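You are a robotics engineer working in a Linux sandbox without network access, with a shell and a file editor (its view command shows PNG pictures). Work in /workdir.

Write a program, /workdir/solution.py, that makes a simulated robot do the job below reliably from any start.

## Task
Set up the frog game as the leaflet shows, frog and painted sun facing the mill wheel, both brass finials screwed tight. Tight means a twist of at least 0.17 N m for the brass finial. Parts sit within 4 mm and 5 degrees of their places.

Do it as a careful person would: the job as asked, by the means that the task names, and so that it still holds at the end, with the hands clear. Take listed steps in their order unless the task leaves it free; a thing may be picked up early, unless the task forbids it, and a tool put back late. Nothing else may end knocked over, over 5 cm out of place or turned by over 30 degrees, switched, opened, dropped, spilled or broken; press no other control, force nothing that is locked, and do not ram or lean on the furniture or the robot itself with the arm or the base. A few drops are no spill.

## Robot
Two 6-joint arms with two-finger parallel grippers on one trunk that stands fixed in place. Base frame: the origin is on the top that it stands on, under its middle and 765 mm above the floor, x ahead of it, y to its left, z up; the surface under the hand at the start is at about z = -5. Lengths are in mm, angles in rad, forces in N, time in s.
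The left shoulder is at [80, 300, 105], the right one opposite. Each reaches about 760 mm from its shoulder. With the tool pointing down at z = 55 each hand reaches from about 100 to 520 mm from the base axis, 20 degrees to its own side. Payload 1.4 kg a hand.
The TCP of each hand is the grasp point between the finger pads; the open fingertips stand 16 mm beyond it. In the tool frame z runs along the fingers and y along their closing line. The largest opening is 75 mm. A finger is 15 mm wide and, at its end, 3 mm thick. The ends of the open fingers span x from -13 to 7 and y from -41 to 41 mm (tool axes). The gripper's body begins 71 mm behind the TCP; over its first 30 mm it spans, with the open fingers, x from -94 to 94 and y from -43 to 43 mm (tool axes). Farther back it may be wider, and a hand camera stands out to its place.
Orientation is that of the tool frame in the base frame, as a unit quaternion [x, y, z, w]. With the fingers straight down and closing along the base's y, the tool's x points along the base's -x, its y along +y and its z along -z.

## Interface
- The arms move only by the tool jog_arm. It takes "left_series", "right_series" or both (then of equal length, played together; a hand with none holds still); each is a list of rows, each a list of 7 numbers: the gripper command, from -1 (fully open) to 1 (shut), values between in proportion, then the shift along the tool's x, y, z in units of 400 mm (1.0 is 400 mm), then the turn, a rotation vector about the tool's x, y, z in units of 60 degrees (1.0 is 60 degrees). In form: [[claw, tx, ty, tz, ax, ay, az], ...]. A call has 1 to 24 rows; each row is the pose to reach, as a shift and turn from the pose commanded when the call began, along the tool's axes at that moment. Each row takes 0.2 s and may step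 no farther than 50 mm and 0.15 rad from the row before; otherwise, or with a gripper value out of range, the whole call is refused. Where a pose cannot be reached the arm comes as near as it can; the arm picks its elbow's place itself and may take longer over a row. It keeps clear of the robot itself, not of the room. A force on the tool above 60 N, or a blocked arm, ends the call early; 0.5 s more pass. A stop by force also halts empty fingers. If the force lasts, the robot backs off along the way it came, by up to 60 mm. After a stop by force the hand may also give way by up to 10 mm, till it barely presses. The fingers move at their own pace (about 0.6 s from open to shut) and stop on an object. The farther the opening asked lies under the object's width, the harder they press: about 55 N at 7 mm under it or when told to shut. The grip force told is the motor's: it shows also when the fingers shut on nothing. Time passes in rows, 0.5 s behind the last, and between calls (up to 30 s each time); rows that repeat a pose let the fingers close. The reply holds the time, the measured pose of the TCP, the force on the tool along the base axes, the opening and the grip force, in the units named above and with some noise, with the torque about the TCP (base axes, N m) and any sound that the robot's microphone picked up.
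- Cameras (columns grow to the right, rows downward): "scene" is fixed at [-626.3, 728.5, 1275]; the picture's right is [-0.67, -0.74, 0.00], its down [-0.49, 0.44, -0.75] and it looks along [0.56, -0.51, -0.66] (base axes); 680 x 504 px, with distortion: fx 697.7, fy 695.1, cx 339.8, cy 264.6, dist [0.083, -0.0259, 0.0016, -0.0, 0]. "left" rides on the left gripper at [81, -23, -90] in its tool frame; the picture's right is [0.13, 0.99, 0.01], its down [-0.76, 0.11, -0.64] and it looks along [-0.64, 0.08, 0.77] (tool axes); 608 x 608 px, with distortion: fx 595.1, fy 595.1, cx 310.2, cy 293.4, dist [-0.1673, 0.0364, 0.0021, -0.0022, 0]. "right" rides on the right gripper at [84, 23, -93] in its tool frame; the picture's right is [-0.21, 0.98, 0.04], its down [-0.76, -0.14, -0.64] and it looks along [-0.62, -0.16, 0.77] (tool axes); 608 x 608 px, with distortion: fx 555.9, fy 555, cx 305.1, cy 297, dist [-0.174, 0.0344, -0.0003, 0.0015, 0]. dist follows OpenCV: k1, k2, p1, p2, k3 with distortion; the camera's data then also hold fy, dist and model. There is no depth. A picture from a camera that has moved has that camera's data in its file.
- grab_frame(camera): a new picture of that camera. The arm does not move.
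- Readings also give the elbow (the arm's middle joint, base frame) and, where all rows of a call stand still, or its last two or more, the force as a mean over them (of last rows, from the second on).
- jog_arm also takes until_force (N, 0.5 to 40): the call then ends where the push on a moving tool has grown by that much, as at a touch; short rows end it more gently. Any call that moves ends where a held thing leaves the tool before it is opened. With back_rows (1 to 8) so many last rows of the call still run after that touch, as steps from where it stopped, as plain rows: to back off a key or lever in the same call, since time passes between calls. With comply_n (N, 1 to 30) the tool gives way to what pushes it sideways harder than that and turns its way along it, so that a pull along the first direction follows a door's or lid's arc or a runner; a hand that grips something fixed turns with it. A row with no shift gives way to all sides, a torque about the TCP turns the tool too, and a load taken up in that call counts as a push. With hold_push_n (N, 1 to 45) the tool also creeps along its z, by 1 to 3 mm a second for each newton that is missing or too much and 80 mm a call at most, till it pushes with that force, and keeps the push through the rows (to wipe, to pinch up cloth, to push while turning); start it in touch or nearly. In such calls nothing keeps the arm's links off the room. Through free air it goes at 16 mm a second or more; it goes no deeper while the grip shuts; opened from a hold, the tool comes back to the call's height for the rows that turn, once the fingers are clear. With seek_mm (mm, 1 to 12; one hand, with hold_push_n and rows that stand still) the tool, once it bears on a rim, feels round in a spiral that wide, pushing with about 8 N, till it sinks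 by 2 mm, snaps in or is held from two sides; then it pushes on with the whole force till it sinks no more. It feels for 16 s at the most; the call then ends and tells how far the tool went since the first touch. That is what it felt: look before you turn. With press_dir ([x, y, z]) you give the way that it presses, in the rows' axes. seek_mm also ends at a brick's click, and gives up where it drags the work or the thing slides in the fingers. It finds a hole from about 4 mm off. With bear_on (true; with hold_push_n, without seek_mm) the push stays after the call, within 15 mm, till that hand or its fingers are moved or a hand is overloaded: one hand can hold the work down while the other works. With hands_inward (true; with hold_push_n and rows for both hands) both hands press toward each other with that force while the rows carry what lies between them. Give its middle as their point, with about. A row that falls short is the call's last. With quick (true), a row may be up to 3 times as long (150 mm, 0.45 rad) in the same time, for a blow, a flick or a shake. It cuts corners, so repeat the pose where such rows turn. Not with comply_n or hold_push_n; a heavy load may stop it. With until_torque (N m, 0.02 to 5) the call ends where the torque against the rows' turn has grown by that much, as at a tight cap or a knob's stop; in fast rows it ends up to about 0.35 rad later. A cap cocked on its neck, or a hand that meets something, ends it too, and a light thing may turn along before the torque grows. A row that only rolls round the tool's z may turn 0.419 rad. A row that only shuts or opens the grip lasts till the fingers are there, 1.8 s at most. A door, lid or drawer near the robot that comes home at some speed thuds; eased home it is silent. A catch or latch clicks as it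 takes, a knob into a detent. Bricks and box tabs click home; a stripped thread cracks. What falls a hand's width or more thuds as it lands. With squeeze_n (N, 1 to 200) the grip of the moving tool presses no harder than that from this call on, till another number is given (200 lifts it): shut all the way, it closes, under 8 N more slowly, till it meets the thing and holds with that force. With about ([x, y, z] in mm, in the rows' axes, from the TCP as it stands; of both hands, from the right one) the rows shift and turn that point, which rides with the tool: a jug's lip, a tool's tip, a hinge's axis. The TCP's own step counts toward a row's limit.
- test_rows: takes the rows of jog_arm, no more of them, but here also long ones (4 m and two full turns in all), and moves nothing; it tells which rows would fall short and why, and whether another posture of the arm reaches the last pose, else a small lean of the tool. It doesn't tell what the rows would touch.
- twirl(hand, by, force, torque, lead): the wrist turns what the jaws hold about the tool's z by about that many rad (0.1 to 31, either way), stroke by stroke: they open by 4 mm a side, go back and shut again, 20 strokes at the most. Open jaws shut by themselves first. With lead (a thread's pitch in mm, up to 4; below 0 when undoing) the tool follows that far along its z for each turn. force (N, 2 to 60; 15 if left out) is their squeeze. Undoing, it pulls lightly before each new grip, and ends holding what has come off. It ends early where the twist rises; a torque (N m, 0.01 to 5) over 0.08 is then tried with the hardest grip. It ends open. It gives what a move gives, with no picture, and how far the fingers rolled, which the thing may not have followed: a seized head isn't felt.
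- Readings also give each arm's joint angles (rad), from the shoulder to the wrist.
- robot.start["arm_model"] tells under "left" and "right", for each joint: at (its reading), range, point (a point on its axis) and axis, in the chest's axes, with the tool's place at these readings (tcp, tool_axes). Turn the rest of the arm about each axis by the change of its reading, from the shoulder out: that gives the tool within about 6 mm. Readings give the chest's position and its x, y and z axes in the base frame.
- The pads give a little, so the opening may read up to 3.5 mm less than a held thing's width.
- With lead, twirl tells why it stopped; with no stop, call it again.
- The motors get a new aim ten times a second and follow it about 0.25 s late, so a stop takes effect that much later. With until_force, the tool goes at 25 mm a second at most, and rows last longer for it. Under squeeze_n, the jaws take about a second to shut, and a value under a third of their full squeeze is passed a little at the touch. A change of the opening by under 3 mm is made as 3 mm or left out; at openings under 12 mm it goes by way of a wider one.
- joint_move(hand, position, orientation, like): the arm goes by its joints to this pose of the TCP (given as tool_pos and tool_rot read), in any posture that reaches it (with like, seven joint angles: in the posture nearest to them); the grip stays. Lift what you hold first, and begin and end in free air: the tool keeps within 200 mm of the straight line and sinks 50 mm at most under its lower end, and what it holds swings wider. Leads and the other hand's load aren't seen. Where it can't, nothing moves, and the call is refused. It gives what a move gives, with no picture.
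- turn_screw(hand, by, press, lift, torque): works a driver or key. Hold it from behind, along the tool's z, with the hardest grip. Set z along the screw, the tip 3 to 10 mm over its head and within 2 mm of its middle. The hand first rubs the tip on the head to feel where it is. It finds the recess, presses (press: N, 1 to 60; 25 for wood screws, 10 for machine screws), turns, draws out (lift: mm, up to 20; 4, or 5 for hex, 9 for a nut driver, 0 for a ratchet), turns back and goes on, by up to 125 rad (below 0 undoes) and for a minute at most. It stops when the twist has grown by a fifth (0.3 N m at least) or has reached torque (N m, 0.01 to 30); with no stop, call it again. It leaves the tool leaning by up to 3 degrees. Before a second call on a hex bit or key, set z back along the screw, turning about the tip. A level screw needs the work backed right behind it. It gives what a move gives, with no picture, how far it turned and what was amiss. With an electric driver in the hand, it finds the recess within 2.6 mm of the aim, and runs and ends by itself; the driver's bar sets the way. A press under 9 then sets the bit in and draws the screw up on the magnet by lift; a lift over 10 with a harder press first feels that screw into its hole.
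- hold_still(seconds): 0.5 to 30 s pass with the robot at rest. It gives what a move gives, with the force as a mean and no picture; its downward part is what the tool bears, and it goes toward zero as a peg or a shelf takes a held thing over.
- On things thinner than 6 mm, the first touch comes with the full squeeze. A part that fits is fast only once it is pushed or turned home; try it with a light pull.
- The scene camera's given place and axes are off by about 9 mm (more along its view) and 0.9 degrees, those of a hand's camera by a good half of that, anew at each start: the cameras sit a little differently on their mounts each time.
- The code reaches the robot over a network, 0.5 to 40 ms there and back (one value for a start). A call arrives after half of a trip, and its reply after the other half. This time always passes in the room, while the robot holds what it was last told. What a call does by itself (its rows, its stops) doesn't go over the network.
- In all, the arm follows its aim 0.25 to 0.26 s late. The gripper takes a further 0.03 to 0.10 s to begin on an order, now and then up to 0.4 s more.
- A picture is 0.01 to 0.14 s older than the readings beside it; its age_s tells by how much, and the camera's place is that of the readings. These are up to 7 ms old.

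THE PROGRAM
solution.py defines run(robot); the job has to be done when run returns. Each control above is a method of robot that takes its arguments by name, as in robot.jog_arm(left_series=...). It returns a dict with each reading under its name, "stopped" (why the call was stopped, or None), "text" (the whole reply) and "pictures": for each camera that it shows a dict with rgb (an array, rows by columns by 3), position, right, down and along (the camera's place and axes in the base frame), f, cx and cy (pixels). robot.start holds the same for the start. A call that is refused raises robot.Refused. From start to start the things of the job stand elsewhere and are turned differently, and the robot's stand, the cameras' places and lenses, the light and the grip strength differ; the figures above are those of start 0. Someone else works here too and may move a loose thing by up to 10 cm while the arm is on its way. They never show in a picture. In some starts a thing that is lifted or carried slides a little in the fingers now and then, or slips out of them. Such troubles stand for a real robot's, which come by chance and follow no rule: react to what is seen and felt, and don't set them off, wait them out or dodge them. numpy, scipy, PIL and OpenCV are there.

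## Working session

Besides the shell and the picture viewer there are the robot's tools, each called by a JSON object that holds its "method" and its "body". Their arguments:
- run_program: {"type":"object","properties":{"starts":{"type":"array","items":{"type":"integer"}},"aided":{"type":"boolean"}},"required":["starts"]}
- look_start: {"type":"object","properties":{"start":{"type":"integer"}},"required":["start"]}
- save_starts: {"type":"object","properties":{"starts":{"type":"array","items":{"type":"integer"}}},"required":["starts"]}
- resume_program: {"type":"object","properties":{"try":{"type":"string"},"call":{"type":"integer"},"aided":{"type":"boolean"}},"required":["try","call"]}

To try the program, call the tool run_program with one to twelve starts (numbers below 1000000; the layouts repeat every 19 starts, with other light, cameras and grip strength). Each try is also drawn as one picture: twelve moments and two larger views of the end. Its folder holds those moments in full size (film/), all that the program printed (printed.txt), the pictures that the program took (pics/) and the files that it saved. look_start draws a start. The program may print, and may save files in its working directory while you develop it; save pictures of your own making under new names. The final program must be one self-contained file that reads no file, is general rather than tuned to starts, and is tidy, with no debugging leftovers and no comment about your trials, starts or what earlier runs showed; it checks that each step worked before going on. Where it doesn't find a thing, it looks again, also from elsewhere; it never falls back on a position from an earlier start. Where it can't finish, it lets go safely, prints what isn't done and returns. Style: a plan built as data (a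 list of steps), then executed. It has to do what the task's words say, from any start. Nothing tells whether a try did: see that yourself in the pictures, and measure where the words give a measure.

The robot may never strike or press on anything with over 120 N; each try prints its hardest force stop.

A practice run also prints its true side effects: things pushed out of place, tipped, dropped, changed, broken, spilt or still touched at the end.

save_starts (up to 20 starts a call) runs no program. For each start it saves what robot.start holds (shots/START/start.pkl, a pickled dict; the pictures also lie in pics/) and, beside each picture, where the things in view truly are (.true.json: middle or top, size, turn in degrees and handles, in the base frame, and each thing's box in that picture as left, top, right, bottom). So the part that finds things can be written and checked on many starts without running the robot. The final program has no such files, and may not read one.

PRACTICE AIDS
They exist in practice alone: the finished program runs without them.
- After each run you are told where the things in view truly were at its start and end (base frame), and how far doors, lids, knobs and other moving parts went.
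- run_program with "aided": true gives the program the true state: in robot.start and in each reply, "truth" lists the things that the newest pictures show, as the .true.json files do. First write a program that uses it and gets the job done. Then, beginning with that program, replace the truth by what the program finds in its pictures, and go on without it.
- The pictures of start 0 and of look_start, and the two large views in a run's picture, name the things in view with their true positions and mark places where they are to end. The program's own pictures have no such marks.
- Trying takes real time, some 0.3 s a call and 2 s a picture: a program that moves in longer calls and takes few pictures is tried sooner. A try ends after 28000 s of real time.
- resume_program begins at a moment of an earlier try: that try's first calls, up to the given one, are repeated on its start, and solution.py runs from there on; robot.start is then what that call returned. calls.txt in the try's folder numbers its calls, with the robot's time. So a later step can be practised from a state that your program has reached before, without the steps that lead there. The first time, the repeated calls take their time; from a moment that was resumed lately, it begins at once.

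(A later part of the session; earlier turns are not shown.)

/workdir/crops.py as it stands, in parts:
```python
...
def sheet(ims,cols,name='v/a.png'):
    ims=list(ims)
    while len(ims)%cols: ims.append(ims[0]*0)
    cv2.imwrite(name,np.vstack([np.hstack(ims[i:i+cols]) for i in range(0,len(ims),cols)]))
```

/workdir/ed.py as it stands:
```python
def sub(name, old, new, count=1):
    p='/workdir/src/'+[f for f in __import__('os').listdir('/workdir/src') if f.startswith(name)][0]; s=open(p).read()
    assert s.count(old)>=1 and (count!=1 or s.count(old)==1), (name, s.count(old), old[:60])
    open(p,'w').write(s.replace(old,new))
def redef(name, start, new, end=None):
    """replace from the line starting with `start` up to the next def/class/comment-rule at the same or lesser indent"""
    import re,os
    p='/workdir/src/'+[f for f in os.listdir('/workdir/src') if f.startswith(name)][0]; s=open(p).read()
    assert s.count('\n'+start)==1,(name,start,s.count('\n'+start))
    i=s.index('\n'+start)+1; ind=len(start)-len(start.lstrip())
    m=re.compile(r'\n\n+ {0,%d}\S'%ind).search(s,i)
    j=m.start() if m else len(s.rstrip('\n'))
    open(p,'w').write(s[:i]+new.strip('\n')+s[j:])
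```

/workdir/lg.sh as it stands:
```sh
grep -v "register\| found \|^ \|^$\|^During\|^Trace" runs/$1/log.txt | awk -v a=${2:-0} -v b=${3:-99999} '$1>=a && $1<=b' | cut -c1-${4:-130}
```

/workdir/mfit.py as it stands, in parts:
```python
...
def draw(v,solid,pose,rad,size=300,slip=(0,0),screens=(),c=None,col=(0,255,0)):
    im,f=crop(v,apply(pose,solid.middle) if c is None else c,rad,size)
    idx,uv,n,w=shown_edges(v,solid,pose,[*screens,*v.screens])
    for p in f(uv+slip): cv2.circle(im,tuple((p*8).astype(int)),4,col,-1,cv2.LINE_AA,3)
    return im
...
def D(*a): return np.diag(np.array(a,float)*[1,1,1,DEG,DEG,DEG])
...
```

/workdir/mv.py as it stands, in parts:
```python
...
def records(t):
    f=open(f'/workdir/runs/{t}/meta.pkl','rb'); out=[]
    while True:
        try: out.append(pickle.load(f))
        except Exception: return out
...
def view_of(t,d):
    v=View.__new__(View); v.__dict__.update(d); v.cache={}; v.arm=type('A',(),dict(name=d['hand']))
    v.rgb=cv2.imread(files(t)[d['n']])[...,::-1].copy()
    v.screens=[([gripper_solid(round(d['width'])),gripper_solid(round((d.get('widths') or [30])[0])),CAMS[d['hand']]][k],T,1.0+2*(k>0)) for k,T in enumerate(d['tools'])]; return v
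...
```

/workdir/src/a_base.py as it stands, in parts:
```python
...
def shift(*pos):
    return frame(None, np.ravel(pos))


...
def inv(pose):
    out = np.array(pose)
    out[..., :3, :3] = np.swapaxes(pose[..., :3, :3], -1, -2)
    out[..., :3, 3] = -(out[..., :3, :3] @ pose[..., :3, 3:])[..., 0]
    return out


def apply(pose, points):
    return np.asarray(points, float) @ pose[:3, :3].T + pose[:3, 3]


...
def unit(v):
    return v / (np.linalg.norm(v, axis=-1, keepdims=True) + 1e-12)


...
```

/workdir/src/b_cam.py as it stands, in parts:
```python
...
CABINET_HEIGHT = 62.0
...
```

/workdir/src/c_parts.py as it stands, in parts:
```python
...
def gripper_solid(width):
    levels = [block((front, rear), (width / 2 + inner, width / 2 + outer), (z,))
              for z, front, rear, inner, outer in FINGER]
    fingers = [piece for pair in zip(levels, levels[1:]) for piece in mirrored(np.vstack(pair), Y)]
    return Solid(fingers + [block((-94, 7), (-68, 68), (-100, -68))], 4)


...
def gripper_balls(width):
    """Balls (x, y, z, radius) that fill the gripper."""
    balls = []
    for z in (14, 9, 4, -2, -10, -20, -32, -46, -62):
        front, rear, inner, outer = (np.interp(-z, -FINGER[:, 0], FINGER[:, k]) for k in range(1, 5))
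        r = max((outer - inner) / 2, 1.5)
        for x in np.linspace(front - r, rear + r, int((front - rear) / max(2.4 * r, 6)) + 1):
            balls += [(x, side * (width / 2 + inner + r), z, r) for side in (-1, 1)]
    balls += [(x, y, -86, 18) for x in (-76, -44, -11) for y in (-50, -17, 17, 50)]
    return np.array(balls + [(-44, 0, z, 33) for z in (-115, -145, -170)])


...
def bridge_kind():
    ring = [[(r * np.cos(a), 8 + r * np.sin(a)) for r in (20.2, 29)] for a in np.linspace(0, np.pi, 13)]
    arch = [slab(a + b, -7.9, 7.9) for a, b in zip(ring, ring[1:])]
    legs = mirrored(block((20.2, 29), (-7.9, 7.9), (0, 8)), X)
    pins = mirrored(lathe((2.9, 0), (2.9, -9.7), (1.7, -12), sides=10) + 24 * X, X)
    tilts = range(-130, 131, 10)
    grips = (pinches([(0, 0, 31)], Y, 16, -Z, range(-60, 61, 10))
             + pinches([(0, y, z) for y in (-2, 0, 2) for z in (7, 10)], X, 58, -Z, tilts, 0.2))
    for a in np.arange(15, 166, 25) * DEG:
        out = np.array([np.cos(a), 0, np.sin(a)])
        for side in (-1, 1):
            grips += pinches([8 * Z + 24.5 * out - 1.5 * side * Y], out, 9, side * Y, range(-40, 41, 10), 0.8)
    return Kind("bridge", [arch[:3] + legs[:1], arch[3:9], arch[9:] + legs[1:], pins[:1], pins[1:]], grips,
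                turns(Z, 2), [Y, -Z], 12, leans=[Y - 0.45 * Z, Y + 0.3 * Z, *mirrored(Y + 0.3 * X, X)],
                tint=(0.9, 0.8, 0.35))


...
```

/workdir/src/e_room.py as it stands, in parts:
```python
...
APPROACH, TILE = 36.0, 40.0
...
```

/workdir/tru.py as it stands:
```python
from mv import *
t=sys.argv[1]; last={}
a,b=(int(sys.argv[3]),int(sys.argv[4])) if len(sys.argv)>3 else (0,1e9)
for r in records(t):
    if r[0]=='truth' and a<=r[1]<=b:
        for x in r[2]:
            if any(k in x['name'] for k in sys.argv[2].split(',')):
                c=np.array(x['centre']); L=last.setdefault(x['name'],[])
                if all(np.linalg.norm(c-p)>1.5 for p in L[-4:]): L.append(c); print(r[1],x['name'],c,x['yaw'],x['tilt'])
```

{"method": "run_program", "body": {"starts": [19,21,22,25,33,27], "aided": true}}

```text
start 19: the program ran to its end; ended at 2628 s after 1312 calls; force stops 0; side effects: none; picture: runs/039_start19/film.png
truly, at the start (base frame, mm): frog game cabinet middle [431.0, -191.0, 26.0], turned -88.0 degrees; grooved post middle [227.0, -6.0, 73.0], turned 90.0 degrees; side fence middle [289.0, 118.0, 59.0], turned -86.0 degrees; mill fork middle [364.0, -384.0, 30.0], turned -88.0 degrees; arched bridge middle [197.0, -594.0, 10.0], turned -135.0 degrees; grooved post middle [367.0, 3.0, 73.0], turned 94.0 degrees; side fence middle [293.0, 58.0, 59.0], turned -86.0 degrees; mill fork middle [358.0, -420.0, 29.0], turned 8.0 degrees; arched bridge middle [337.0, -570.0, 12.0], turned 53.0 degrees; sun panel middle [295.0, 172.0, 70.0], turned -171.0 degrees; mill wheel middle [502.0, -530.0, 20.0], turned -81.0 degrees; brass frog middle [258.0, -418.0, 38.0], turned 92.0 degrees; brass finial middle [513.0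, -435.0, 20.0], turned 106.0 degrees; brass finial middle [231.0, -364.0, 20.0], turned 125.0 degrees; unsealed sauce bottle middle [527.0, 358.0, 102.0], turned 55.0 degrees; frog board middle [357.0, -474.0, 11.0], turned -88.0 degrees
truly, at the end (base frame, mm): frog game cabinet middle [431.0, -192.0, 26.0], turned -88.0 degrees; grooved post middle [546.0, -312.0, 97.0], turned 2.0 degrees; side fence middle [274.0, 119.0, 59.0], turned -85.0 degrees; mill fork middle [347.0, -222.0, 68.0], turned 92.0 degrees; arched bridge middle [343.0, -115.0, 69.0], turned 92.0 degrees; grooved post middle [536.0, -62.0, 97.0], turned 92.0 degrees; side fence middle [277.0, 60.0, 59.0], turned -85.0 degrees; mill fork middle [345.0, -168.0, 68.0], turned 92.0 degrees; arched bridge middle [350.0, -275.0, 69.0], turned 92.0 degrees; sun panel middle [271.0, 219.0, 20.0], turned -158.0 degrees; mill wheel middle [347.0, -195.0, 81.0], turned -88.0 degrees; brass frog middle [428.0, -192.0, 76.0], turned -88.0 degrees; brass finial middle [507.0, -436.0, 20.0], turned 108.0 degrees; brass finial middle [222.0, -375.0, 20.0], turned 127.0 degrees; crown capper middle [347.0, 511.0, 180.0], turned 2.0 degrees; frog board middle [353.0, -481.0, 11.0], turned -86.0 degrees
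truly, parts that move: capper bell slides from 0 (shut) to 20 (open) mm: -0 at the start, -0 to -0 on the way, -0 at the end
FAILED 8 a panel is not to be found

start 21: the program ran to its end; ended at 3372 s after 1681 calls; force stops 0; side effects: none; picture: runs/039_start21/film.png
truly, at the start (base frame, mm): frog game cabinet middle [472.0, -211.0, 27.0], turned -85.0 degrees; grooved post middle [302.0, -34.0, 74.0], turned 95.0 degrees; side fence middle [362.0, 91.0, 60.0], turned -85.0 degrees; mill fork middle [412.0, -407.0, 31.0], turned -85.0 degrees; arched bridge middle [224.0, -601.0, 20.0], turned -71.0 degrees; grooved post middle [442.0, -23.0, 74.0], turned 7.0 degrees; side fence middle [367.0, 31.0, 60.0], turned -85.0 degrees; mill fork middle [395.0, -474.0, 30.0], turned -166.0 degrees; arched bridge middle [350.0, -611.0, 13.0], turned -15.0 degrees; sun panel middle [358.0, 151.0, 73.0], turned 5.0 degrees; mill wheel middle [470.0, -469.0, 21.0], turned 95.0 degrees; brass frog middle [364.0, -430.0, 38.0], turned 103.0 degrees; brass finial middle [514.0, -530.0, 21.0], turned 124.0 degrees; brass finial middle [538.0, -433.0, 21.0], turned -150.0 degrees; unsealed sauce bottle middle [593.0, 288.0, 103.0], turned 53.0 degrees; crown capper middle [361.0, 487.0, 181.0], turned 5.0 degrees
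truly, at the end (base frame, mm): frog game cabinet middle [472.0, -211.0, 27.0], turned -85.0 degrees; grooved post middle [591.0, -327.0, 98.0], turned 94.0 degrees; side fence middle [482.0, -85.0, 99.0], turned -85.0 degrees; mill fork middle [389.0, -245.0, 69.0], turned -86.0 degrees; arched bridge middle [380.0, -138.0, 70.0], turned 94.0 degrees; grooved post middle [571.0, -78.0, 98.0], turned 4.0 degrees; side fence middle [502.0, -334.0, 99.0], turned -85.0 degrees; mill fork middle [385.0, -191.0, 69.0], turned -86.0 degrees; arched bridge middle [393.0, -297.0, 70.0], turned 95.0 degrees; sun panel middle [581.0, -203.0, 120.0], turned -85.0 degrees; mill wheel middle [387.0, -218.0, 82.0], turned -86.0 degrees; brass frog middle [469.0, -211.0, 77.0], turned -86.0 degrees; brass finial middle [571.0, -78.0, 174.0], turned -161.0 degrees; brass finial middle [591.0, -327.0, 174.0], turned -157.0 degrees; capper bell middle [363.0, 472.0, 261.0], slid to -0.0 (shut 0.0, open 20.0); crown capper middle [361.0, 487.0, 181.0], turned 5.0 degrees
truly, parts that move: capper bell slides from 0 (shut) to 20 (open) mm: -0 at the start, -0 to -0 on the way, -0 at the end; capper lever turns from -80 (shut) to 20 (open) degrees: -80 at the start, -80 to -80 on the way, -80 at the end

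start 22: the program ran to its end; ended at 2980 s after 1460 calls; force stops 0; side effects: none; picture: runs/039_start22/film.png
truly, at the start (base frame, mm): frog game cabinet middle [400.0, -336.0, 27.0], turned -96.0 degrees; grooved post middle [272.0, -115.0, 75.0], turned -172.0 degrees; side fence middle [334.0, 9.0, 61.0], turned -86.0 degrees; mill fork middle [306.0, -518.0, 31.0], turned -96.0 degrees; arched bridge middle [122.0, -641.0, 13.0], turned 61.0 degrees; grooved post middle [412.0, -106.0, 75.0], turned 94.0 degrees; side fence middle [338.0, -50.0, 61.0], turned -86.0 degrees; arched bridge middle [223.0, -542.0, 31.0], turned 68.0 degrees; sun panel middle [330.0, 69.0, 74.0], turned 4.0 degrees; mill wheel middle [419.0, -655.0, 21.0], turned 159.0 degrees; brass frog middle [206.0, -457.0, 30.0], turned 46.0 degrees; brass finial middle [484.0, -580.0, 10.0], turned 91.0 degrees; brass finial middle [284.0, -691.0, 21.0], turned -104.0 degrees; crown capper middle [414.0, 371.0, 181.0], turned -6.0 degrees; frog board middle [287.0, -606.0, 13.0], turned -96.0 degrees; capper bell middle [413.0, 356.0, 262.0], slid to -0.0 (shut 0.0, open 20.0)
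truly, at the end (base frame, mm): frog game cabinet middle [400.0, -336.0, 27.0], turned -96.0 degrees; grooved post middle [497.0, -471.0, 99.0], turned 174.0 degrees; side fence middle [433.0, -213.0, 100.0], turned -96.0 degrees; mill fork middle [313.0, -354.0, 69.0], turned -96.0 degrees; arched bridge middle [323.0, -248.0, 71.0], turned 84.0 degrees; grooved post middle [522.0, -223.0, 99.0], turned 84.0 degrees; side fence middle [408.0, -462.0, 100.0], turned -96.0 degrees; mill fork middle [318.0, -301.0, 69.0], turned -96.0 degrees; arched bridge middle [307.0, -407.0, 71.0], turned -96.0 degrees; sun panel middle [509.0, -347.0, 121.0], turned -95.0 degrees; mill wheel middle [316.0, -328.0, 82.0], turned 84.0 degrees; brass frog middle [397.0, -335.0, 78.0], turned -96.0 degrees; brass finial middle [522.0, -223.0, 174.0], turned 77.0 degrees; brass finial middle [497.0, -471.0, 174.0], turned -82.0 degrees; capper bell middle [413.0, 356.0, 262.0], slid to -0.0 (shut 0.0, open 20.0); crown capper middle [414.0, 371.0, 181.0], turned -6.0 degrees
truly, parts that move: capper bell slides from 0 (shut) to 20 (open) mm: -0 at the start, -0 to -0 on the way, -0 at the end; capper lever turns from -80 (shut) to 20 (open) degrees: -80 at the start, -80 to -80 on the way, -80 at the end

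start 25: the program ran to its end; ended at 1076 s after 518 calls; force stops 0; side effects: sp bridge1 is still touched; picture: runs/039_start25/film.png
truly, at the start (base frame, mm): frog game cabinet middle [431.0, -278.0, 28.0], turned -89.0 degrees; grooved post middle [243.0, -93.0, 75.0], turned 95.0 degrees; side fence middle [302.0, 32.0, 61.0], turned -85.0 degrees; mill fork middle [336.0, -469.0, 31.0], turned 113.0 degrees; arched bridge middle [171.0, -663.0, 10.0], turned -162.0 degrees; grooved post middle [382.0, -82.0, 75.0], turned 0.0 degrees; side fence middle [307.0, -27.0, 61.0], turned -85.0 degrees; mill fork middle [362.0, -530.0, 32.0], turned -89.0 degrees; arched bridge middle [403.0, -589.0, 14.0], turned -89.0 degrees; sun panel middle [298.0, 92.0, 74.0], turned -175.0 degrees; mill wheel middle [386.0, -674.0, 21.0], turned 176.0 degrees; brass frog middle [261.0, -403.0, 28.0], turned 164.0 degrees; brass finial middle [476.0, -649.0, 22.0], turned 42.0 degrees; brass finial middle [453.0, -509.0, 22.0], turned 78.0 degrees; unsealed sauce bottle middle [511.0, 216.0, 104.0], turned 42.0 degrees; crown capper middle [362.0, 426.0, 182.0], turned 1.0 degrees
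truly, at the end (base frame, mm): frog game cabinet middle [432.0, -278.0, 28.0], turned -89.0 degrees; grooved post middle [243.0, -93.0, 75.0], turned 95.0 degrees; side fence middle [302.0, 32.0, 61.0], turned -85.0 degrees; mill fork middle [347.0, -307.0, 70.0], turned 91.0 degrees; arched bridge middle [171.0, -663.0, 10.0], turned -162.0 degrees; grooved post middle [382.0, -82.0, 75.0], turned 0.0 degrees; side fence middle [307.0, -27.0, 61.0], turned -85.0 degrees; mill fork middle [346.0, -253.0, 70.0], turned -89.0 degrees; arched bridge middle [209.0, -289.0, 251.0], turned 92.0 degrees; sun panel middle [298.0, 92.0, 74.0], turned -175.0 degrees; mill wheel middle [347.0, -279.0, 83.0], turned 91.0 degrees; brass frog middle [429.0, -278.0, 78.0], turned -89.0 degrees; brass finial middle [476.0, -649.0, 22.0], turned 42.0 degrees; brass finial middle [453.0, -509.0, 22.0], turned 78.0 degrees; fence board middle [305.0, 3.0, 16.0], turned -85.0 degrees; frog board middle [352.0, -560.0, 13.0], turned -89.0 degrees
truly, parts that move: capper bell slides from 0 (shut) to 20 (open) mm: -0 at the start, -0 to -0 on the way, -0 at the end
FAILED 4 a place is out of the right arm's reach

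start 33: the program ran to its end; ended at 12 s after 5 calls; force stops 0; side effects: none; picture: runs/039_start33/film.png
truly, at the start (base frame, mm): frog game cabinet middle [357.0, -353.0, 30.0], turned -102.0 degrees; side fence middle [341.0, -32.0, 63.0], turned -102.0 degrees; mill fork middle [243.0, -522.0, 34.0], turned -102.0 degrees; arched bridge middle [17.0, -673.0, 13.0], turned -33.0 degrees; grooved post middle [384.0, -164.0, 77.0], turned 164.0 degrees; side fence middle [328.0, -90.0, 63.0], turned -102.0 degrees; mill fork middle [254.0, -563.0, 33.0], turned 67.0 degrees; arched bridge middle [148.0, -713.0, 16.0], turned 145.0 degrees; sun panel middle [354.0, 27.0, 76.0], turned -12.0 degrees; mill wheel middle [280.0, -620.0, 23.0], turned -154.0 degrees; brass frog middle [-27.0, -451.0, 19.0], turned 127.0 degrees; brass finial middle [381.0, -557.0, 24.0], turned -134.0 degrees; brass finial middle [275.0, -690.0, 24.0], turned -53.0 degrees; crown capper middle [456.0, 348.0, 184.0], turned -12.0 degrees; capper bell middle [452.0, 333.0, 264.0], slid to -0.0 (shut 0.0, open 20.0); unsealed sauce bottle middle [555.0, 118.0, 106.0], turned 29.0 degrees
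truly, at the end (base frame, mm): frog game cabinet middle [357.0, -353.0, 30.0], turned -102.0 degrees; grooved post middle [247.0, -134.0, 77.0], turned 163.0 degrees; side fence middle [341.0, -32.0, 63.0], turned -102.0 degrees; mill fork middle [243.0, -522.0, 34.0], turned -102.0 degrees; arched bridge middle [17.0, -673.0, 13.0], turned -33.0 degrees; grooved post middle [384.0, -164.0, 77.0], turned 164.0 degrees; side fence middle [328.0, -90.0, 63.0], turned -102.0 degrees; mill fork middle [254.0, -563.0, 33.0], turned 67.0 degrees; arched bridge middle [148.0, -713.0, 16.0], turned 145.0 degrees; sun panel middle [354.0, 27.0, 76.0], turned -12.0 degrees; mill wheel middle [280.0, -620.0, 23.0], turned -154.0 degrees; brass frog middle [-27.0, -451.0, 19.0], turned 127.0 degrees; brass finial middle [381.0, -557.0, 24.0], turned -134.0 degrees; brass finial middle [275.0, -690.0, 24.0], turned -53.0 degrees; capper bell middle [452.0, 333.0, 264.0], slid to -0.0 (shut 0.0, open 20.0); crown capper middle [456.0, 348.0, 184.0], turned -12.0 degrees
truly, parts that move: capper bell slides from 0 (shut) to 20 (open) mm: -0 at the start, -0 to -0 on the way, -0 at the end
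me} arm finds no place to look from")
<run_path>.Trouble: the right arm finds no place to look from

start 27: the program ran to its end; ended at 1144 s after 557 calls; force stops 0; side effects: none; picture: runs/039_start27/film.png
truly, at the start (base frame, mm): frog game cabinet middle [448.0, -241.0, 27.0], turned -89.0 degrees; grooved post middle [298.0, -33.0, 74.0], turned 4.0 degrees; side fence middle [347.0, 97.0, 60.0], turned -81.0 degrees; mill fork middle [375.0, -432.0, 31.0], turned -89.0 degrees; arched bridge middle [187.0, -638.0, 9.0], turned -35.0 degrees; grooved post middle [436.0, -10.0, 74.0], turned 6.0 degrees; side fence middle [357.0, 38.0, 60.0], turned -81.0 degrees; mill fork middle [376.0, -492.0, 31.0], turned -89.0 degrees; arched bridge middle [442.0, -514.0, 13.0], turned 41.0 degrees; sun panel middle [338.0, 156.0, 73.0], turned 9.0 degrees; mill wheel middle [470.0, -596.0, 21.0], turned -125.0 degrees; brass frog middle [295.0, -519.0, 38.0], turned 56.0 degrees; brass finial middle [245.0, -416.0, 21.0], turned -5.0 degrees; brass finial middle [531.0, -536.0, 21.0], turned -42.0 degrees; unsealed sauce bottle middle [532.0, 306.0, 103.0], turned 54.0 degrees; crown capper middle [384.0, 463.0, 181.0], turned 1.0 degrees
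truly, at the end (base frame, mm): frog game cabinet middle [368.0, -231.0, 27.0], turned -89.0 degrees; grooved post middle [298.0, -33.0, 74.0], turned 4.0 degrees; side fence middle [347.0, 97.0, 60.0], turned -81.0 degrees; mill fork middle [284.0, -258.0, 69.0], turned -89.0 degrees; arched bridge middle [31.0, -590.0, 4.0], turned 119.0 degrees; grooved post middle [436.0, -10.0, 74.0], turned 6.0 degrees; side fence middle [357.0, 38.0, 60.0], turned -81.0 degrees; mill fork middle [283.0, -204.0, 69.0], turned -89.0 degrees; arched bridge middle [442.0, -514.0, 13.0], turned 41.0 degrees; sun panel middle [338.0, 156.0, 73.0], turned 9.0 degrees; mill wheel middle [284.0, -231.0, 82.0], turned -89.0 degrees; brass frog middle [365.0, -231.0, 77.0], turned -89.0 degrees; brass finial middle [245.0, -416.0, 21.0], turned -5.0 degrees; brass finial middle [531.0, -536.0, 21.0], turned -42.0 degrees; frog board middle [367.0, -522.0, 12.0], turned -89.0 degrees
truly, parts that move: capper bell slides from 0 (shut) to 20 (open) mm: -0 at the start, -0 to -0 on the way, -0 at the end
FAILED 4 the fingers missed the bridge
```

```bash
cd /workdir; awk 'NR%5==1' mon.txt | cut -c1-80; cat > bad.sh <<'EOF'
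for t in "$@"; do echo "== $t"; grep "TROUBLE\|LOST\|FAILED\|DEAD\| ! \|Error" runs/$t/log.txt | cut -c1-${W:-170} | head -${N:-14}; done
EOF
sh bad.sh 039_start21 039_start22 039_start25 039_start33 039_start27 039_start19
```

```text
12:08:35 392 0.37 15 
12:18:36 3847 0.38 14 15 3 2 742 15 3 2 756 15 3 2 774 15 3 2 710 15 3 2 759 
12:28:36 3837 0.28 14 15 3 2 742 15 3 2 757 15 3 2 774 15 3 2 710 15 3 2 759 
12:38:36 2417 0.37 14 15 3 2 757 15 3 2 710 15 3 2 756 
12:48:36 2432 0.04 14 15 3 2 757 15 3 2 710 15 3 2 816 
12:58:36 1671 0.00 14 15 3 2 757 15 3 2 710 
13:08:36 1669 0.00 14 15 3 2 757 15 3 2 710 
13:18:36 1662 0.02 14 15 3 2 757 15 3 2 710 
13:28:36 984 0.00 14 15 3 2 757 
== 039_start21
393 TROUBLE the fingers missed the bridge
431 TROUBLE the fingers missed the bridge
762 LOST the fence is not where it was
1123 TROUBLE the finial does not go tight
1429 TROUBLE the finial does not go tight
1632 TROUBLE the finial does not go tight
== 039_start22
634 ! stopped in row 11 (right hand): the held thing left the tool; the commanded pose is now th []
1017 TROUBLE the fingers missed the finial
1223 TROUBLE the finial does not go tight
1382 TROUBLE the finial does not go tight
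== 039_start25
515 TROUBLE the bridge finds no way into its seat
517 TROUBLE a place is out of the right arm's reach
517 TROUBLE a place is out of the right arm's reach
517 TROUBLE a place is out of the right arm's reach
517 TROUBLE a place is out of the right arm's reach
517 TROUBLE a place is out of the right arm's reach
517 TROUBLE a place is out of the right arm's reach
517 TROUBLE a place is out of the right arm's reach
517 FAILED 4 a place is out of the right arm's reach
== 039_start33
== 039_start27
431 TROUBLE the fingers missed the bridge
471 TROUBLE the fingers missed the bridge
510 TROUBLE the fingers missed the bridge
555 FAILED 4 the fingers missed the bridge
== 039_start19
358 ! None ['right hand out of reach, approached as far as the arm can: row 2 (row 2: the arm would meet the other arm; short by 10.0 mm and 0.0 rad)']
380 TROUBLE the fingers missed the bridge
396 TROUBLE the fingers missed the bridge
415 TROUBLE the fingers missed the bridge
456 TROUBLE the fingers missed the bridge
544 TROUBLE the fingers missed the bridge
719 TROUBLE a place is out of the right arm's reach
735 LOST the panel is not where it was
852 LOST the panel is not where it was
935 TROUBLE a panel is not to be found
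1031 LOST the panel is not where it was
1124 TROUBLE a panel is not to be found
1221 TROUBLE a panel is not to be found
1311 TROUBLE a panel is not to be found
```

```bash
cd /workdir; free -m | head -2; for t in 039_start19 039_start21 039_start27 039_start22 039_start25; do grep -B2 -A1 "take bridge" runs/$t/log.txt | grep -v "^--" | awk '{ $1=($2=="examine")?$1:""; printf "%s%s", $0, ($2=="shut"||$1=="shut")?"\n":""}' | cut -c1-150; done; sh lg.sh 039_start21 985 1160 100 | grep "stroke\|tighten\|TROUBLE\|examine" | awk 'NR%2==1 || /tight|exam/' | head -50
```

```text
               total        used        free      shared  buff/cache   available
Mem:            3984         279        3748          13         161        3705
371 examine bridge 0.74 585.44 (1.07 0.02) 2.58 move None 4.69 0 take bridge 9 0.78 178.23 [-0.3 0.6 0.1] shut 12.00 [-1.0 -0.2 -1.7]
387 examine bridge 0.75 600.75 (4.20 0.11) 1.69 move None 4.82 0 take bridge 9 0.78 177.57 [-0.5 -0.1 0.4] shut 12.00 [-0.1 0.2 -1.5]
405 examine bridge 0.75 621.26 (2.98 0.13) 2.94 move None 4.99 0 take bridge 9 0.79 199.98 [-0.2 -0.3 0.1] shut 11.80 [-1.1 -0.0 -0.8]
422 examine bridge 0.70 610.10 (2.46 0.06) 3.45 move None 5.00 0 take bridge 9 0.77 197.38 [-0.8 0.5 0.1] shut 10.10 [-0.3 -0.5 -0.6]
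446 examine bridge 0.79 832.69 (3.28 0.02) 2.44 move 1 1.68 0 take bridge 58 0.86 282.13 [0.1 0.2 -0.5] shut 69.50 [1.3 1.1 -5.3]
463 examine bridge 0.80 784.35 (0.77 0.01) 3.65 move 1 3.19 0 take bridge 58 0.87 313.91 [-0.4 -0.1 0.1] shut 56.80 [-0.1 -0.2 -1.6]
513 examine bridge 0.78 799.08 (1.56 0.02) 3.15 move None 4.41 0 take bridge 9 0.87 267.64 [-0.3 0.5 0.4] shut 10.10 [0.5 0.1 -0.9]
536 examine bridge 0.76 853.45 (0.89 0.03) 2.43 move 1 1.43 0 take bridge 58 0.78 282.11 [-0.8 -1.1 -0.4] shut 69.70 [4.3 -9.1 -9.3]
551 examine bridge 0.77 799.22 (3.45 0.06) 3.93 move 1 2.95 0 take bridge 58 0.81 313.95 [-1.0 -0.9 -0.8] shut 56.80 [0.1 -0.1 -1.1]
384 examine bridge 0.66 746.08 (2.07 0.02) 2.46 move None 4.57 0 take bridge 9 0.76 183.11 [-0.3 -0.4 0.6] shut 12.30 [-0.1 1.6 -1.2]
401 examine bridge 0.68 650.08 (3.63 0.11) 1.80 move None 4.64 0 take bridge 9 0.73 265.03 [-0.3 -0.2 -0.0] shut 11.40 [0.7 -0.6 -2.4]
424 examine bridge 0.71 787.03 (5.50 0.19) 3.35 move 1 1.57 0 take bridge 58 0.74 289.80 [-0.5 0.8 -1.3] shut 69.60 [0.1 2.6 -5.6]
439 examine bridge 0.74 782.29 (1.62 0.01) 2.31 move 1 2.64 0 take bridge 58 0.73 307.75 [0.2 0.1 -0.4] shut 56.90 [0.1 0.5 -0.9]
489 examine bridge 0.67 730.38 (0.76 0.02) 2.01 move 1 0.69 0 take bridge 16 0.72 144.10 [-0.6 -0.3 0.5] shut 15.30 [-0.4 1.7 -0.4]
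402 examine bridge 0.78 843.95 (1.32 0.01) 4.57 move None 8.22 0 take bridge 9 0.81 268.30 [-0.4 -0.8 -1.1] shut 11.20 [-1.4 -1.2 -3.8]
424 examine bridge 0.79 846.33 (6.91 0.14) 3.60 move 1 6.44 0 take bridge 58 0.84 283.93 [0.8 1.1 -0.7] shut 70.00 [1.7 7.1 -8.6]
439 examine bridge 0.79 852.15 (1.27 0.02) 4.63 move None 8.16 0 take bridge 58 0.81 168.36 [-1.8 -0.6 0.0] shut 57.10 [-0.1 -0.5 -1.4]
462 examine bridge 0.78 793.34 (2.45 0.01) 3.33 move 1 4.26 0 take bridge 58 0.74 287.63 [-1.7 0.3 2.8] shut 69.40 [1.4 -3.8 -11.1]
478 examine bridge 0.78 826.00 (1.81 0.02) 3.53 move None 8.15 0 take bridge 58 0.79 169.19 [0.2 -0.5 0.7] shut 57.10 [-0.9 0.6 -1.6]
501 examine bridge 0.77 801.18 (1.95 0.01) 3.04 move 1 6.46 0 take bridge 58 0.76 287.66 [-1.7 0.2 2.7] shut 70.00 [1.9 -2.5 -11.1]
519 examine bridge 0.80 818.36 (1.95 0.02) 3.31 move None 8.14 0 take bridge 58 0.78 168.79 [-0.2 -0.6 1.3] shut 57.10 [-1.6 0.1 -1.8]
541 examine bridge 0.77 792.28 (2.52 0.01) 3.49 move None 8.04 0 take bridge 58 0.77 168.92 [0.4 -1.5 2.1] shut 57.10 [-0.6 -0.5 -2.1]
365 examine bridge 0.68 607.64 (1.03 0.03) 2.24 move 1 0.61 0 take bridge 16 0.77 166.99 [-1.0 -0.5 0.4] shut 15.20 [0.4 0.6 -2.4]
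416 examine bridge 0.74 739.48 (1.71 0.00) 1.73 move 1 3.53 0 take bridge 58 0.74 256.84 [0.9 0.7 0.3] shut 57.40 [-0.8 2.4 -1.6]
355 examine bridge 0.71 771.40 (0.94 0.01) 0.86 move 1 4.20 1.82 take bridge 58 0.79 280.39 [0.1 -0.5 0.3] shut 58.40 [1.0 -0.9 -3.5]
987   stroke 25 25.10 0.41 [0.3 0.1 -3.8] [-0.3 0.3 0.0] [0.2 0.2 0.0]
995   stroke 25 25.30 0.40 [-0.7 0.5 -4.6] [-0.1 0.1 0.0] [-0.2 -0.1 -0.0]
1003   stroke 25 25.10 0.16 [-0.4 0.2 -1.8] [-0.1 0.1 0.0] [-0.1 -0.1 -0.0]
1011   stroke 25 25.20 0.08 [0.1 -0.1 0.1] [-0.7 0.7 0.0] [-0.0 -0.0 -0.0]
1019   stroke 25 25.10 0.12 [0.8 -0.5 -0.4] [0.1 -0.1 -0.0] [0.2 0.2 0.0]
1027   stroke 25 25.20 0.06 [-0.1 -0.6 0.2] [-0.2 0.2 -0.0] [-0.4 -0.3 -0.0]
1035   stroke 25 25.10 0.38 [0.4 -0.0 -0.6] [-0.1 0.1 -0.0] [0.2 0.2 0.0]
1043   stroke 25 25.20 0.34 [0.0 -0.1 -1.6] [-0.1 0.1 -0.0] [-0.0 -0.0 -0.0]
1051   stroke 25 25.10 0.20 [-0.4 -1.0 -2.6] [0.4 -0.4 0.0] [-0.7 -0.6 -0.0]
1059   stroke 25 25.20 0.01 [0.3 -0.0 -0.9] [-0.1 0.1 0.0] [0.2 0.1 0.0]
1067   stroke 25 25.10 0.75 [0.7 0.1 -1.7] [0.1 -0.1 -0.0] [0.5 0.4 0.0]
1075   stroke 25 25.20 0.77 [0.7 -0.2 2.2] [0.0 -0.0 0.0] [0.3 0.3 0.0]
1083   stroke 25 25.10 0.51 [0.6 -1.0 1.4] [0.6 -0.5 0.0] [-0.1 -0.1 -0.0]
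1091   stroke 25 25.20 0.46 [0.4 0.4 -1.4] [0.4 -0.4 -0.0] [0.4 0.3 0.0]
1099   stroke 25 25.00 0.40 [0.9 -0.8 0.3] [0.3 -0.3 0.0] [0.1 0.1 0.0]
1107   stroke 25 25.10 0.74 [0.6 -0.1 -1.2] [0.1 -0.1 -0.0] [0.3 0.2 -0.0]
1115   stroke 25 25.00 0.48 [0.9 -0.7 1.5] [-0.1 0.1 0.0] [0.2 0.2 0.0]
1123 TROUBLE the finial does not go tight
1132  examine finial 0.52 476.64 (0.83 0.32) 2.03
1137   stroke 23 25.10 0.87 [0.5 0.8 -2.0] [-0.4 0.5 0.0] [0.6 0.6 0.0]
1145   stroke 23 25.30 1.17 [-0.8 1.5 -1.8] [-0.1 0.1 0.0] [0.3 0.3 -0.0]
1153   stroke 23 25.10 0.72 [-0.5 0.2 -0.0] [-0.1 0.1 0.0] [-0.1 -0.1 0.0]
```

```bash
cd /workdir; cat > t40.py <<'EOF'
from mv import *
import re
for t in sys.argv[1:]:
    L=open(f'runs/{t}/log.txt').read().split('\n')
    for i,l in enumerate(L):
        if ' take ' in l:
            n=int(l.split()[0]); sh=[x for x in L[i:i+4] if 'shut' in x]
            if not sh: continue
            off=np.array(sh[0].split('[')[1][:-1].split(),float)
            if not('bridge 58' in l or off[2]<-2.6): continue
            _,_,D,name,pose,*_,things=[r for r in records(t) if r[0]=='fit' and r[1]==n][-1]
            T=D[0]['tools'][0]@shift(0,0,APPROACH); table=things[0][1][2,3]-CABINET_HEIGHT; cam=(T@inv(D[0]['tools'][0])@D[0]['pose'])[:3,3]
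            print(t[-2:],n,name,off,'tcp',T[:3,3].round(),'up in tool',T[2,:3],'cam h %.0f'%(cam[2]-table),'grip h %.0f'%(apply(T,gripper_solid(70).corners)[:,2].min()-table),'q',D[0]['joints'].round(1))
EOF
python3 t40.py 039_start19 039_start21 039_start27 039_start22
```

```text
19 452 bridge [ 1.3  1.1 -5.3] tcp [ 142. -524.   11.] up in tool [ 0.64 -0.   -0.77] cam h 147 grip h 1 q [-1.9  0.2  2.2  1.  -0.6  1.1]
19 469 bridge [-0.1 -0.2 -1.6] tcp [ 143. -522.   12.] up in tool [ 0.5  -0.01 -0.86] cam h 145 grip h 2 q [-1.8  0.1  2.2  1.  -0.5  1.2]
19 540 bridge [ 4.3 -9.1 -9.3] tcp [  74. -588.   11.] up in tool [ 0.65  0.   -0.76] cam h 147 grip h 1 q [-0.9  0.2  2.3  0.8  0.7 -1.4]
19 556 bridge [ 0.1 -0.1 -1.1] tcp [  75. -592.   12.] up in tool [ 0.5   0.   -0.87] cam h 145 grip h 1 q [-1.   0.   2.3  0.8  0.6 -1.6]
21 427 bridge [ 0.1  2.6 -5.6] tcp [ 131. -585.   13.] up in tool [ 0.64  0.01 -0.77] cam h 139 grip h 1 q [-1.9  0.1  2.4  0.7 -0.7  1.5]
21 443 bridge [ 0.1  0.5 -0.9] tcp [ 134. -586.   14.] up in tool [ 0.34  0.01 -0.94] cam h 132 grip h 2 q [-1.7 -0.1  2.3  0.8 -0.4  1.8]
27 406 bridge [-1.4 -1.2 -3.8] tcp [ 211. -653.   15.] up in tool [-0.39  0.05 -0.92] cam h 79 grip h 4 q [-1.3  0.4  1.6  1.1 -0.3 -1.1]
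27 427 bridge [ 1.7  7.1 -8.6] tcp [ 161. -570.    7.] up in tool [ 0.65  0.   -0.76] cam h 145 grip h -2 q [-1.8  0.   2.5  0.7 -0.7  1.7]
27 443 bridge [-0.1 -0.5 -1.4] tcp [ 162. -572.    9.] up in tool [-0.64 -0.   -0.77] cam h 34 grip h 1 q [-1.5 -0.1  2.3  0.7 -0.6 -1.1]
27 467 bridge [  1.4  -3.8 -11.1] tcp [  64. -589.    9.] up in tool [ 0.65 -0.   -0.76] cam h 147 grip h 0 q [-1.   0.2  2.3  0.8  0.7 -1.4]
27 483 bridge [-0.9  0.6 -1.6] tcp [  63. -588.    9.] up in tool [-0.64  0.   -0.77] cam h 35 grip h 1 q [-1.2 -0.   2.3  0.9  0.7  1.3]
27 506 bridge [  1.9  -2.5 -11.1] tcp [  63. -592.   10.] up in tool [ 0.65 -0.   -0.76] cam h 148 grip h 1 q [-1.   0.2  2.3  0.8  0.7 -1.4]
27 523 bridge [-1.6  0.1 -1.8] tcp [  62. -590.    9.] up in tool [-0.64  0.   -0.77] cam h 34 grip h 1 q [-1.2 -0.   2.2  0.9  0.7  1.4]
27 545 bridge [-0.6 -0.5 -2.1] tcp [  60. -592.   11.] up in tool [-0.65  0.01 -0.76] cam h 34 grip h 2 q [-1.2 -0.   2.3  0.8  0.7  1.3]
22 420 bridge [-0.8  2.4 -1.6] tcp [ 125. -641.   25.] up in tool [ 0.34 -0.01 -0.94] cam h 132 grip h 12 q [-1.2  0.7  1.2  1.5  0.2 -0.7]
22 1013 finial [-0.4  0.8 -7.9] tcp [  88. -585.   18.] up in tool [ 0.68  0.   -0.74] cam h 130 grip h 6 q [-2.   0.5  1.8  1.3 -0.6  0.8]
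```

```bash
cd /workdir; cat > t36.py <<'EOF'
from mv import *
C=[]
for t in ('039_start19','039_start21','039_start22'):
  for r in records(t):
    if r[0]=='view' and r[2]['hand']=='left' and r[1]>200:
        d=r[2]; T=d['tools'][1]; e=apply(inv(T),d['pose'][:3,3])-[-60,0,-60]; l=apply(inv(d['pose'])@T,[-80,0,-60])
        if l[2]>0 and np.abs(l[:2]/l[2]).max()<0.4: C.append((abs(unit(e)[1]),t,d))
C.sort(key=lambda c:-c[0]); ims=[]; seen=[]
for c,t,d in C:
    if any(t==a and abs(d['n']-n)<40 for a,n in seen): continue
    seen.append((t,d['n'])); v=view_of(t,d); v.screens=[]; T=d['tools'][1]; print(c,t,d['n'],d['widths'])
    ims.append(draw(v,gripper_solid(round(d['widths'][0])),T,100,490,c=apply(T,[-45,0,-55])))
    if len(ims)==3: break
sheet(ims,3)
EOF
python3 t36.py
```

```text
0.994077895072033 039_start22 812 [24.8]
0.9935443856001233 039_start21 939 [24.8]
0.9810195988390223 039_start22 742 [5.0]
```

View /workdir/v/a.png

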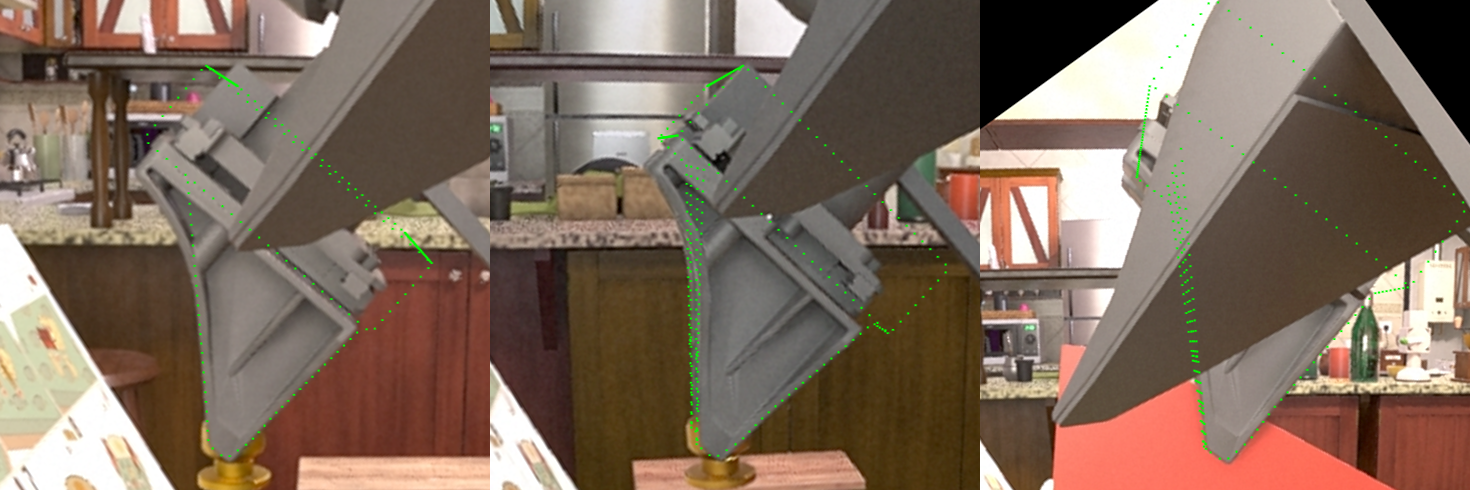

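```bash
cd /workdir; python3 - <<'EOF'
from ed import *
sub('c_','''    balls += [(x, y, -86, 18)''','''    balls += [(-88, side * (width / 2 + 16), -62, 13) for side in (-1, 1)]
    balls += [(x, y, -86, 18)''')
sub('c_','out, 9, side * Y','out, 11, side * Y')
EOF
sh lg.sh 039_start25 355 430 130 | head -32; python3 mv.py 039_start25 300 $(grep "locate 3" runs/039_start25/log.txt | awk '$1>355{print $1}' | head -2); sh lg.sh 039_start19 695 736 120
```

```text
355  examine bridge 0.71 771.40 (0.94 0.01) 0.86
355  move 1 4.20 1.82
359  take bridge 58 0.79 280.39 [0.1 -0.5 0.3]
361   shut 58.40 [1.0 -0.9 -3.5]
362   lift 0 0 [-1.6 1.3 18.3]
363   weight 0.34 58.40
363 ## held
372    locate 3 [0.1, 0.1, 0.1] 0.51 524 [0.1 -0.2 -0.5] [-0.9 -3.0 -0.5] 0.02
372    locate 8 [0.1, 0.1, 0.1] 0.53 541 [-0.4 -0.2 -0.5] [-2.4 -2.2 -0.4] 0.09
377 CABINET (0.49 0.00)
384    locate 3 [0.1, 0.1, 0.1] 0.50 499 [0.0 0.2 -0.3] [-1.2 -2.8 -0.6] 0.10
384    locate 8 [0.1, 0.1, 0.1] 0.53 511 [-0.3 0.3 -0.4] [-2.9 -2.3 0.2] 0.21
384    locate 15 [0.1, 0.1, 0.1] 0.53 501 [-0.2 0.2 -0.4] [-2.4 -2.5 -0.5] 0.21
391    locate 1 [0.1, 0.1] 0.50 359 [1.0 0.1 0.4] [-0.0 0.3 -0.0] 0.10
391    locate 8 [0.1, 0.1] 0.50 360 [0.8 -0.0 0.4] [-0.1 0.7 -0.8] 0.06
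391   hover [0.5 0.4 0.3] [0.1 0.5 -0.1]
394    locate 1 [0.1, 0.1] 0.51 359 [-0.0 -0.6 -0.3] [-0.0 0.0 -0.0] 0.06
394    locate 8 [0.1, 0.1] 0.53 346 [-0.1 -0.6 -0.4] [-0.4 -0.4 0.1] 0.05
394   hover [-0.2 -0.0 -0.5] [0.3 0.2 -0.1]
398   dip [2.9 -0.6 4.0]
399   shaken [3.0 -0.8 4.1]
400   shaken [3.2 -1.3 4.2]
401   shaken [3.2 -1.0 4.2]
406    locate 1 [0.1, 0.1] 0.51 359 [-0.2 -0.5 -0.0] [0.0 0.3 0.0] 0.04
406    locate 8 [0.1, 0.1] 0.55 344 [0.3 -0.7 0.3] [0.6 1.4 -0.8] 0.06
406   hover [-0.3 -0.7 -1.0] [0.1 0.5 0.0]
409    locate 1 [0.1, 0.1] 0.50 348 [0.1 0.4 -0.1] [0.0 0.4 -0.0] 0.01
409    locate 8 [0.1, 0.1] 0.49 333 [2.5 -0.1 0.9] [0.9 2.7 0.2] 0.02
409   hover [0.2 0.5 -0.8] [-0.1 0.5 -0.2]
413   dip [2.6 -0.7 3.3]
414   shaken [2.9 -0.7 4.0]
415   shaken [2.9 -1.1 4.1]
696   lowered 1 [0.5 -0.7 -0.3] [-0.0 -0.2 0.0]
701  sits l 0.90 [0.6 -0.8 -0.3] [0.9 0.5 0.2]
701 ## step 8 panel
711  examine panel 0.81 1642.33 (0.54 0.00) 1.22
711  move 4 3.08 0
715  take panel 6 0.76 259.41 [-0.6 -0.3 0.5]
717   shut 5.30 [0.3 -0.4 -1.2]
718   lift 0 0 [-6.5 1.7 18.6]
719   lift 1.50 0 [-7.3 1.7 21.8]
719 TROUBLE a place is out of the right arm's reach
723   set down [1.7 -0.8 14.5]
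735  examine panel 0.15 1745.29 (5.34 0.02) 1.16
735 LOST the panel is not where it was
```

View /workdir/v/a.png

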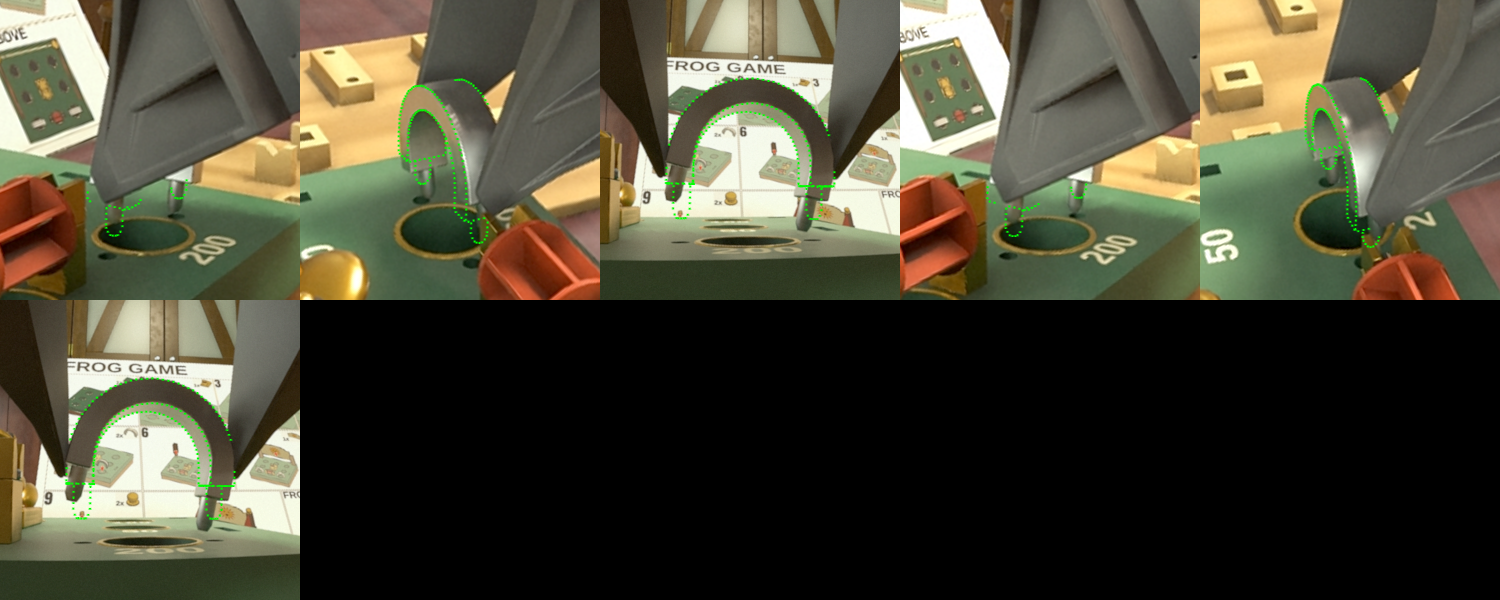

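```bash
cd /workdir; python3 mv.py 039_start19 370 v702-735; python3 tru.py 039_start19 "panel,fence board" 0 740
```

```text
6 sun panel [295. 172.  70.] -171.0 2
9 fence board [291.  88.  14.] -86.0 0
728 sun panel [271. 219.  20.] -158.0 108
728 fence board [278.  90.  14.] -85.0 0
```

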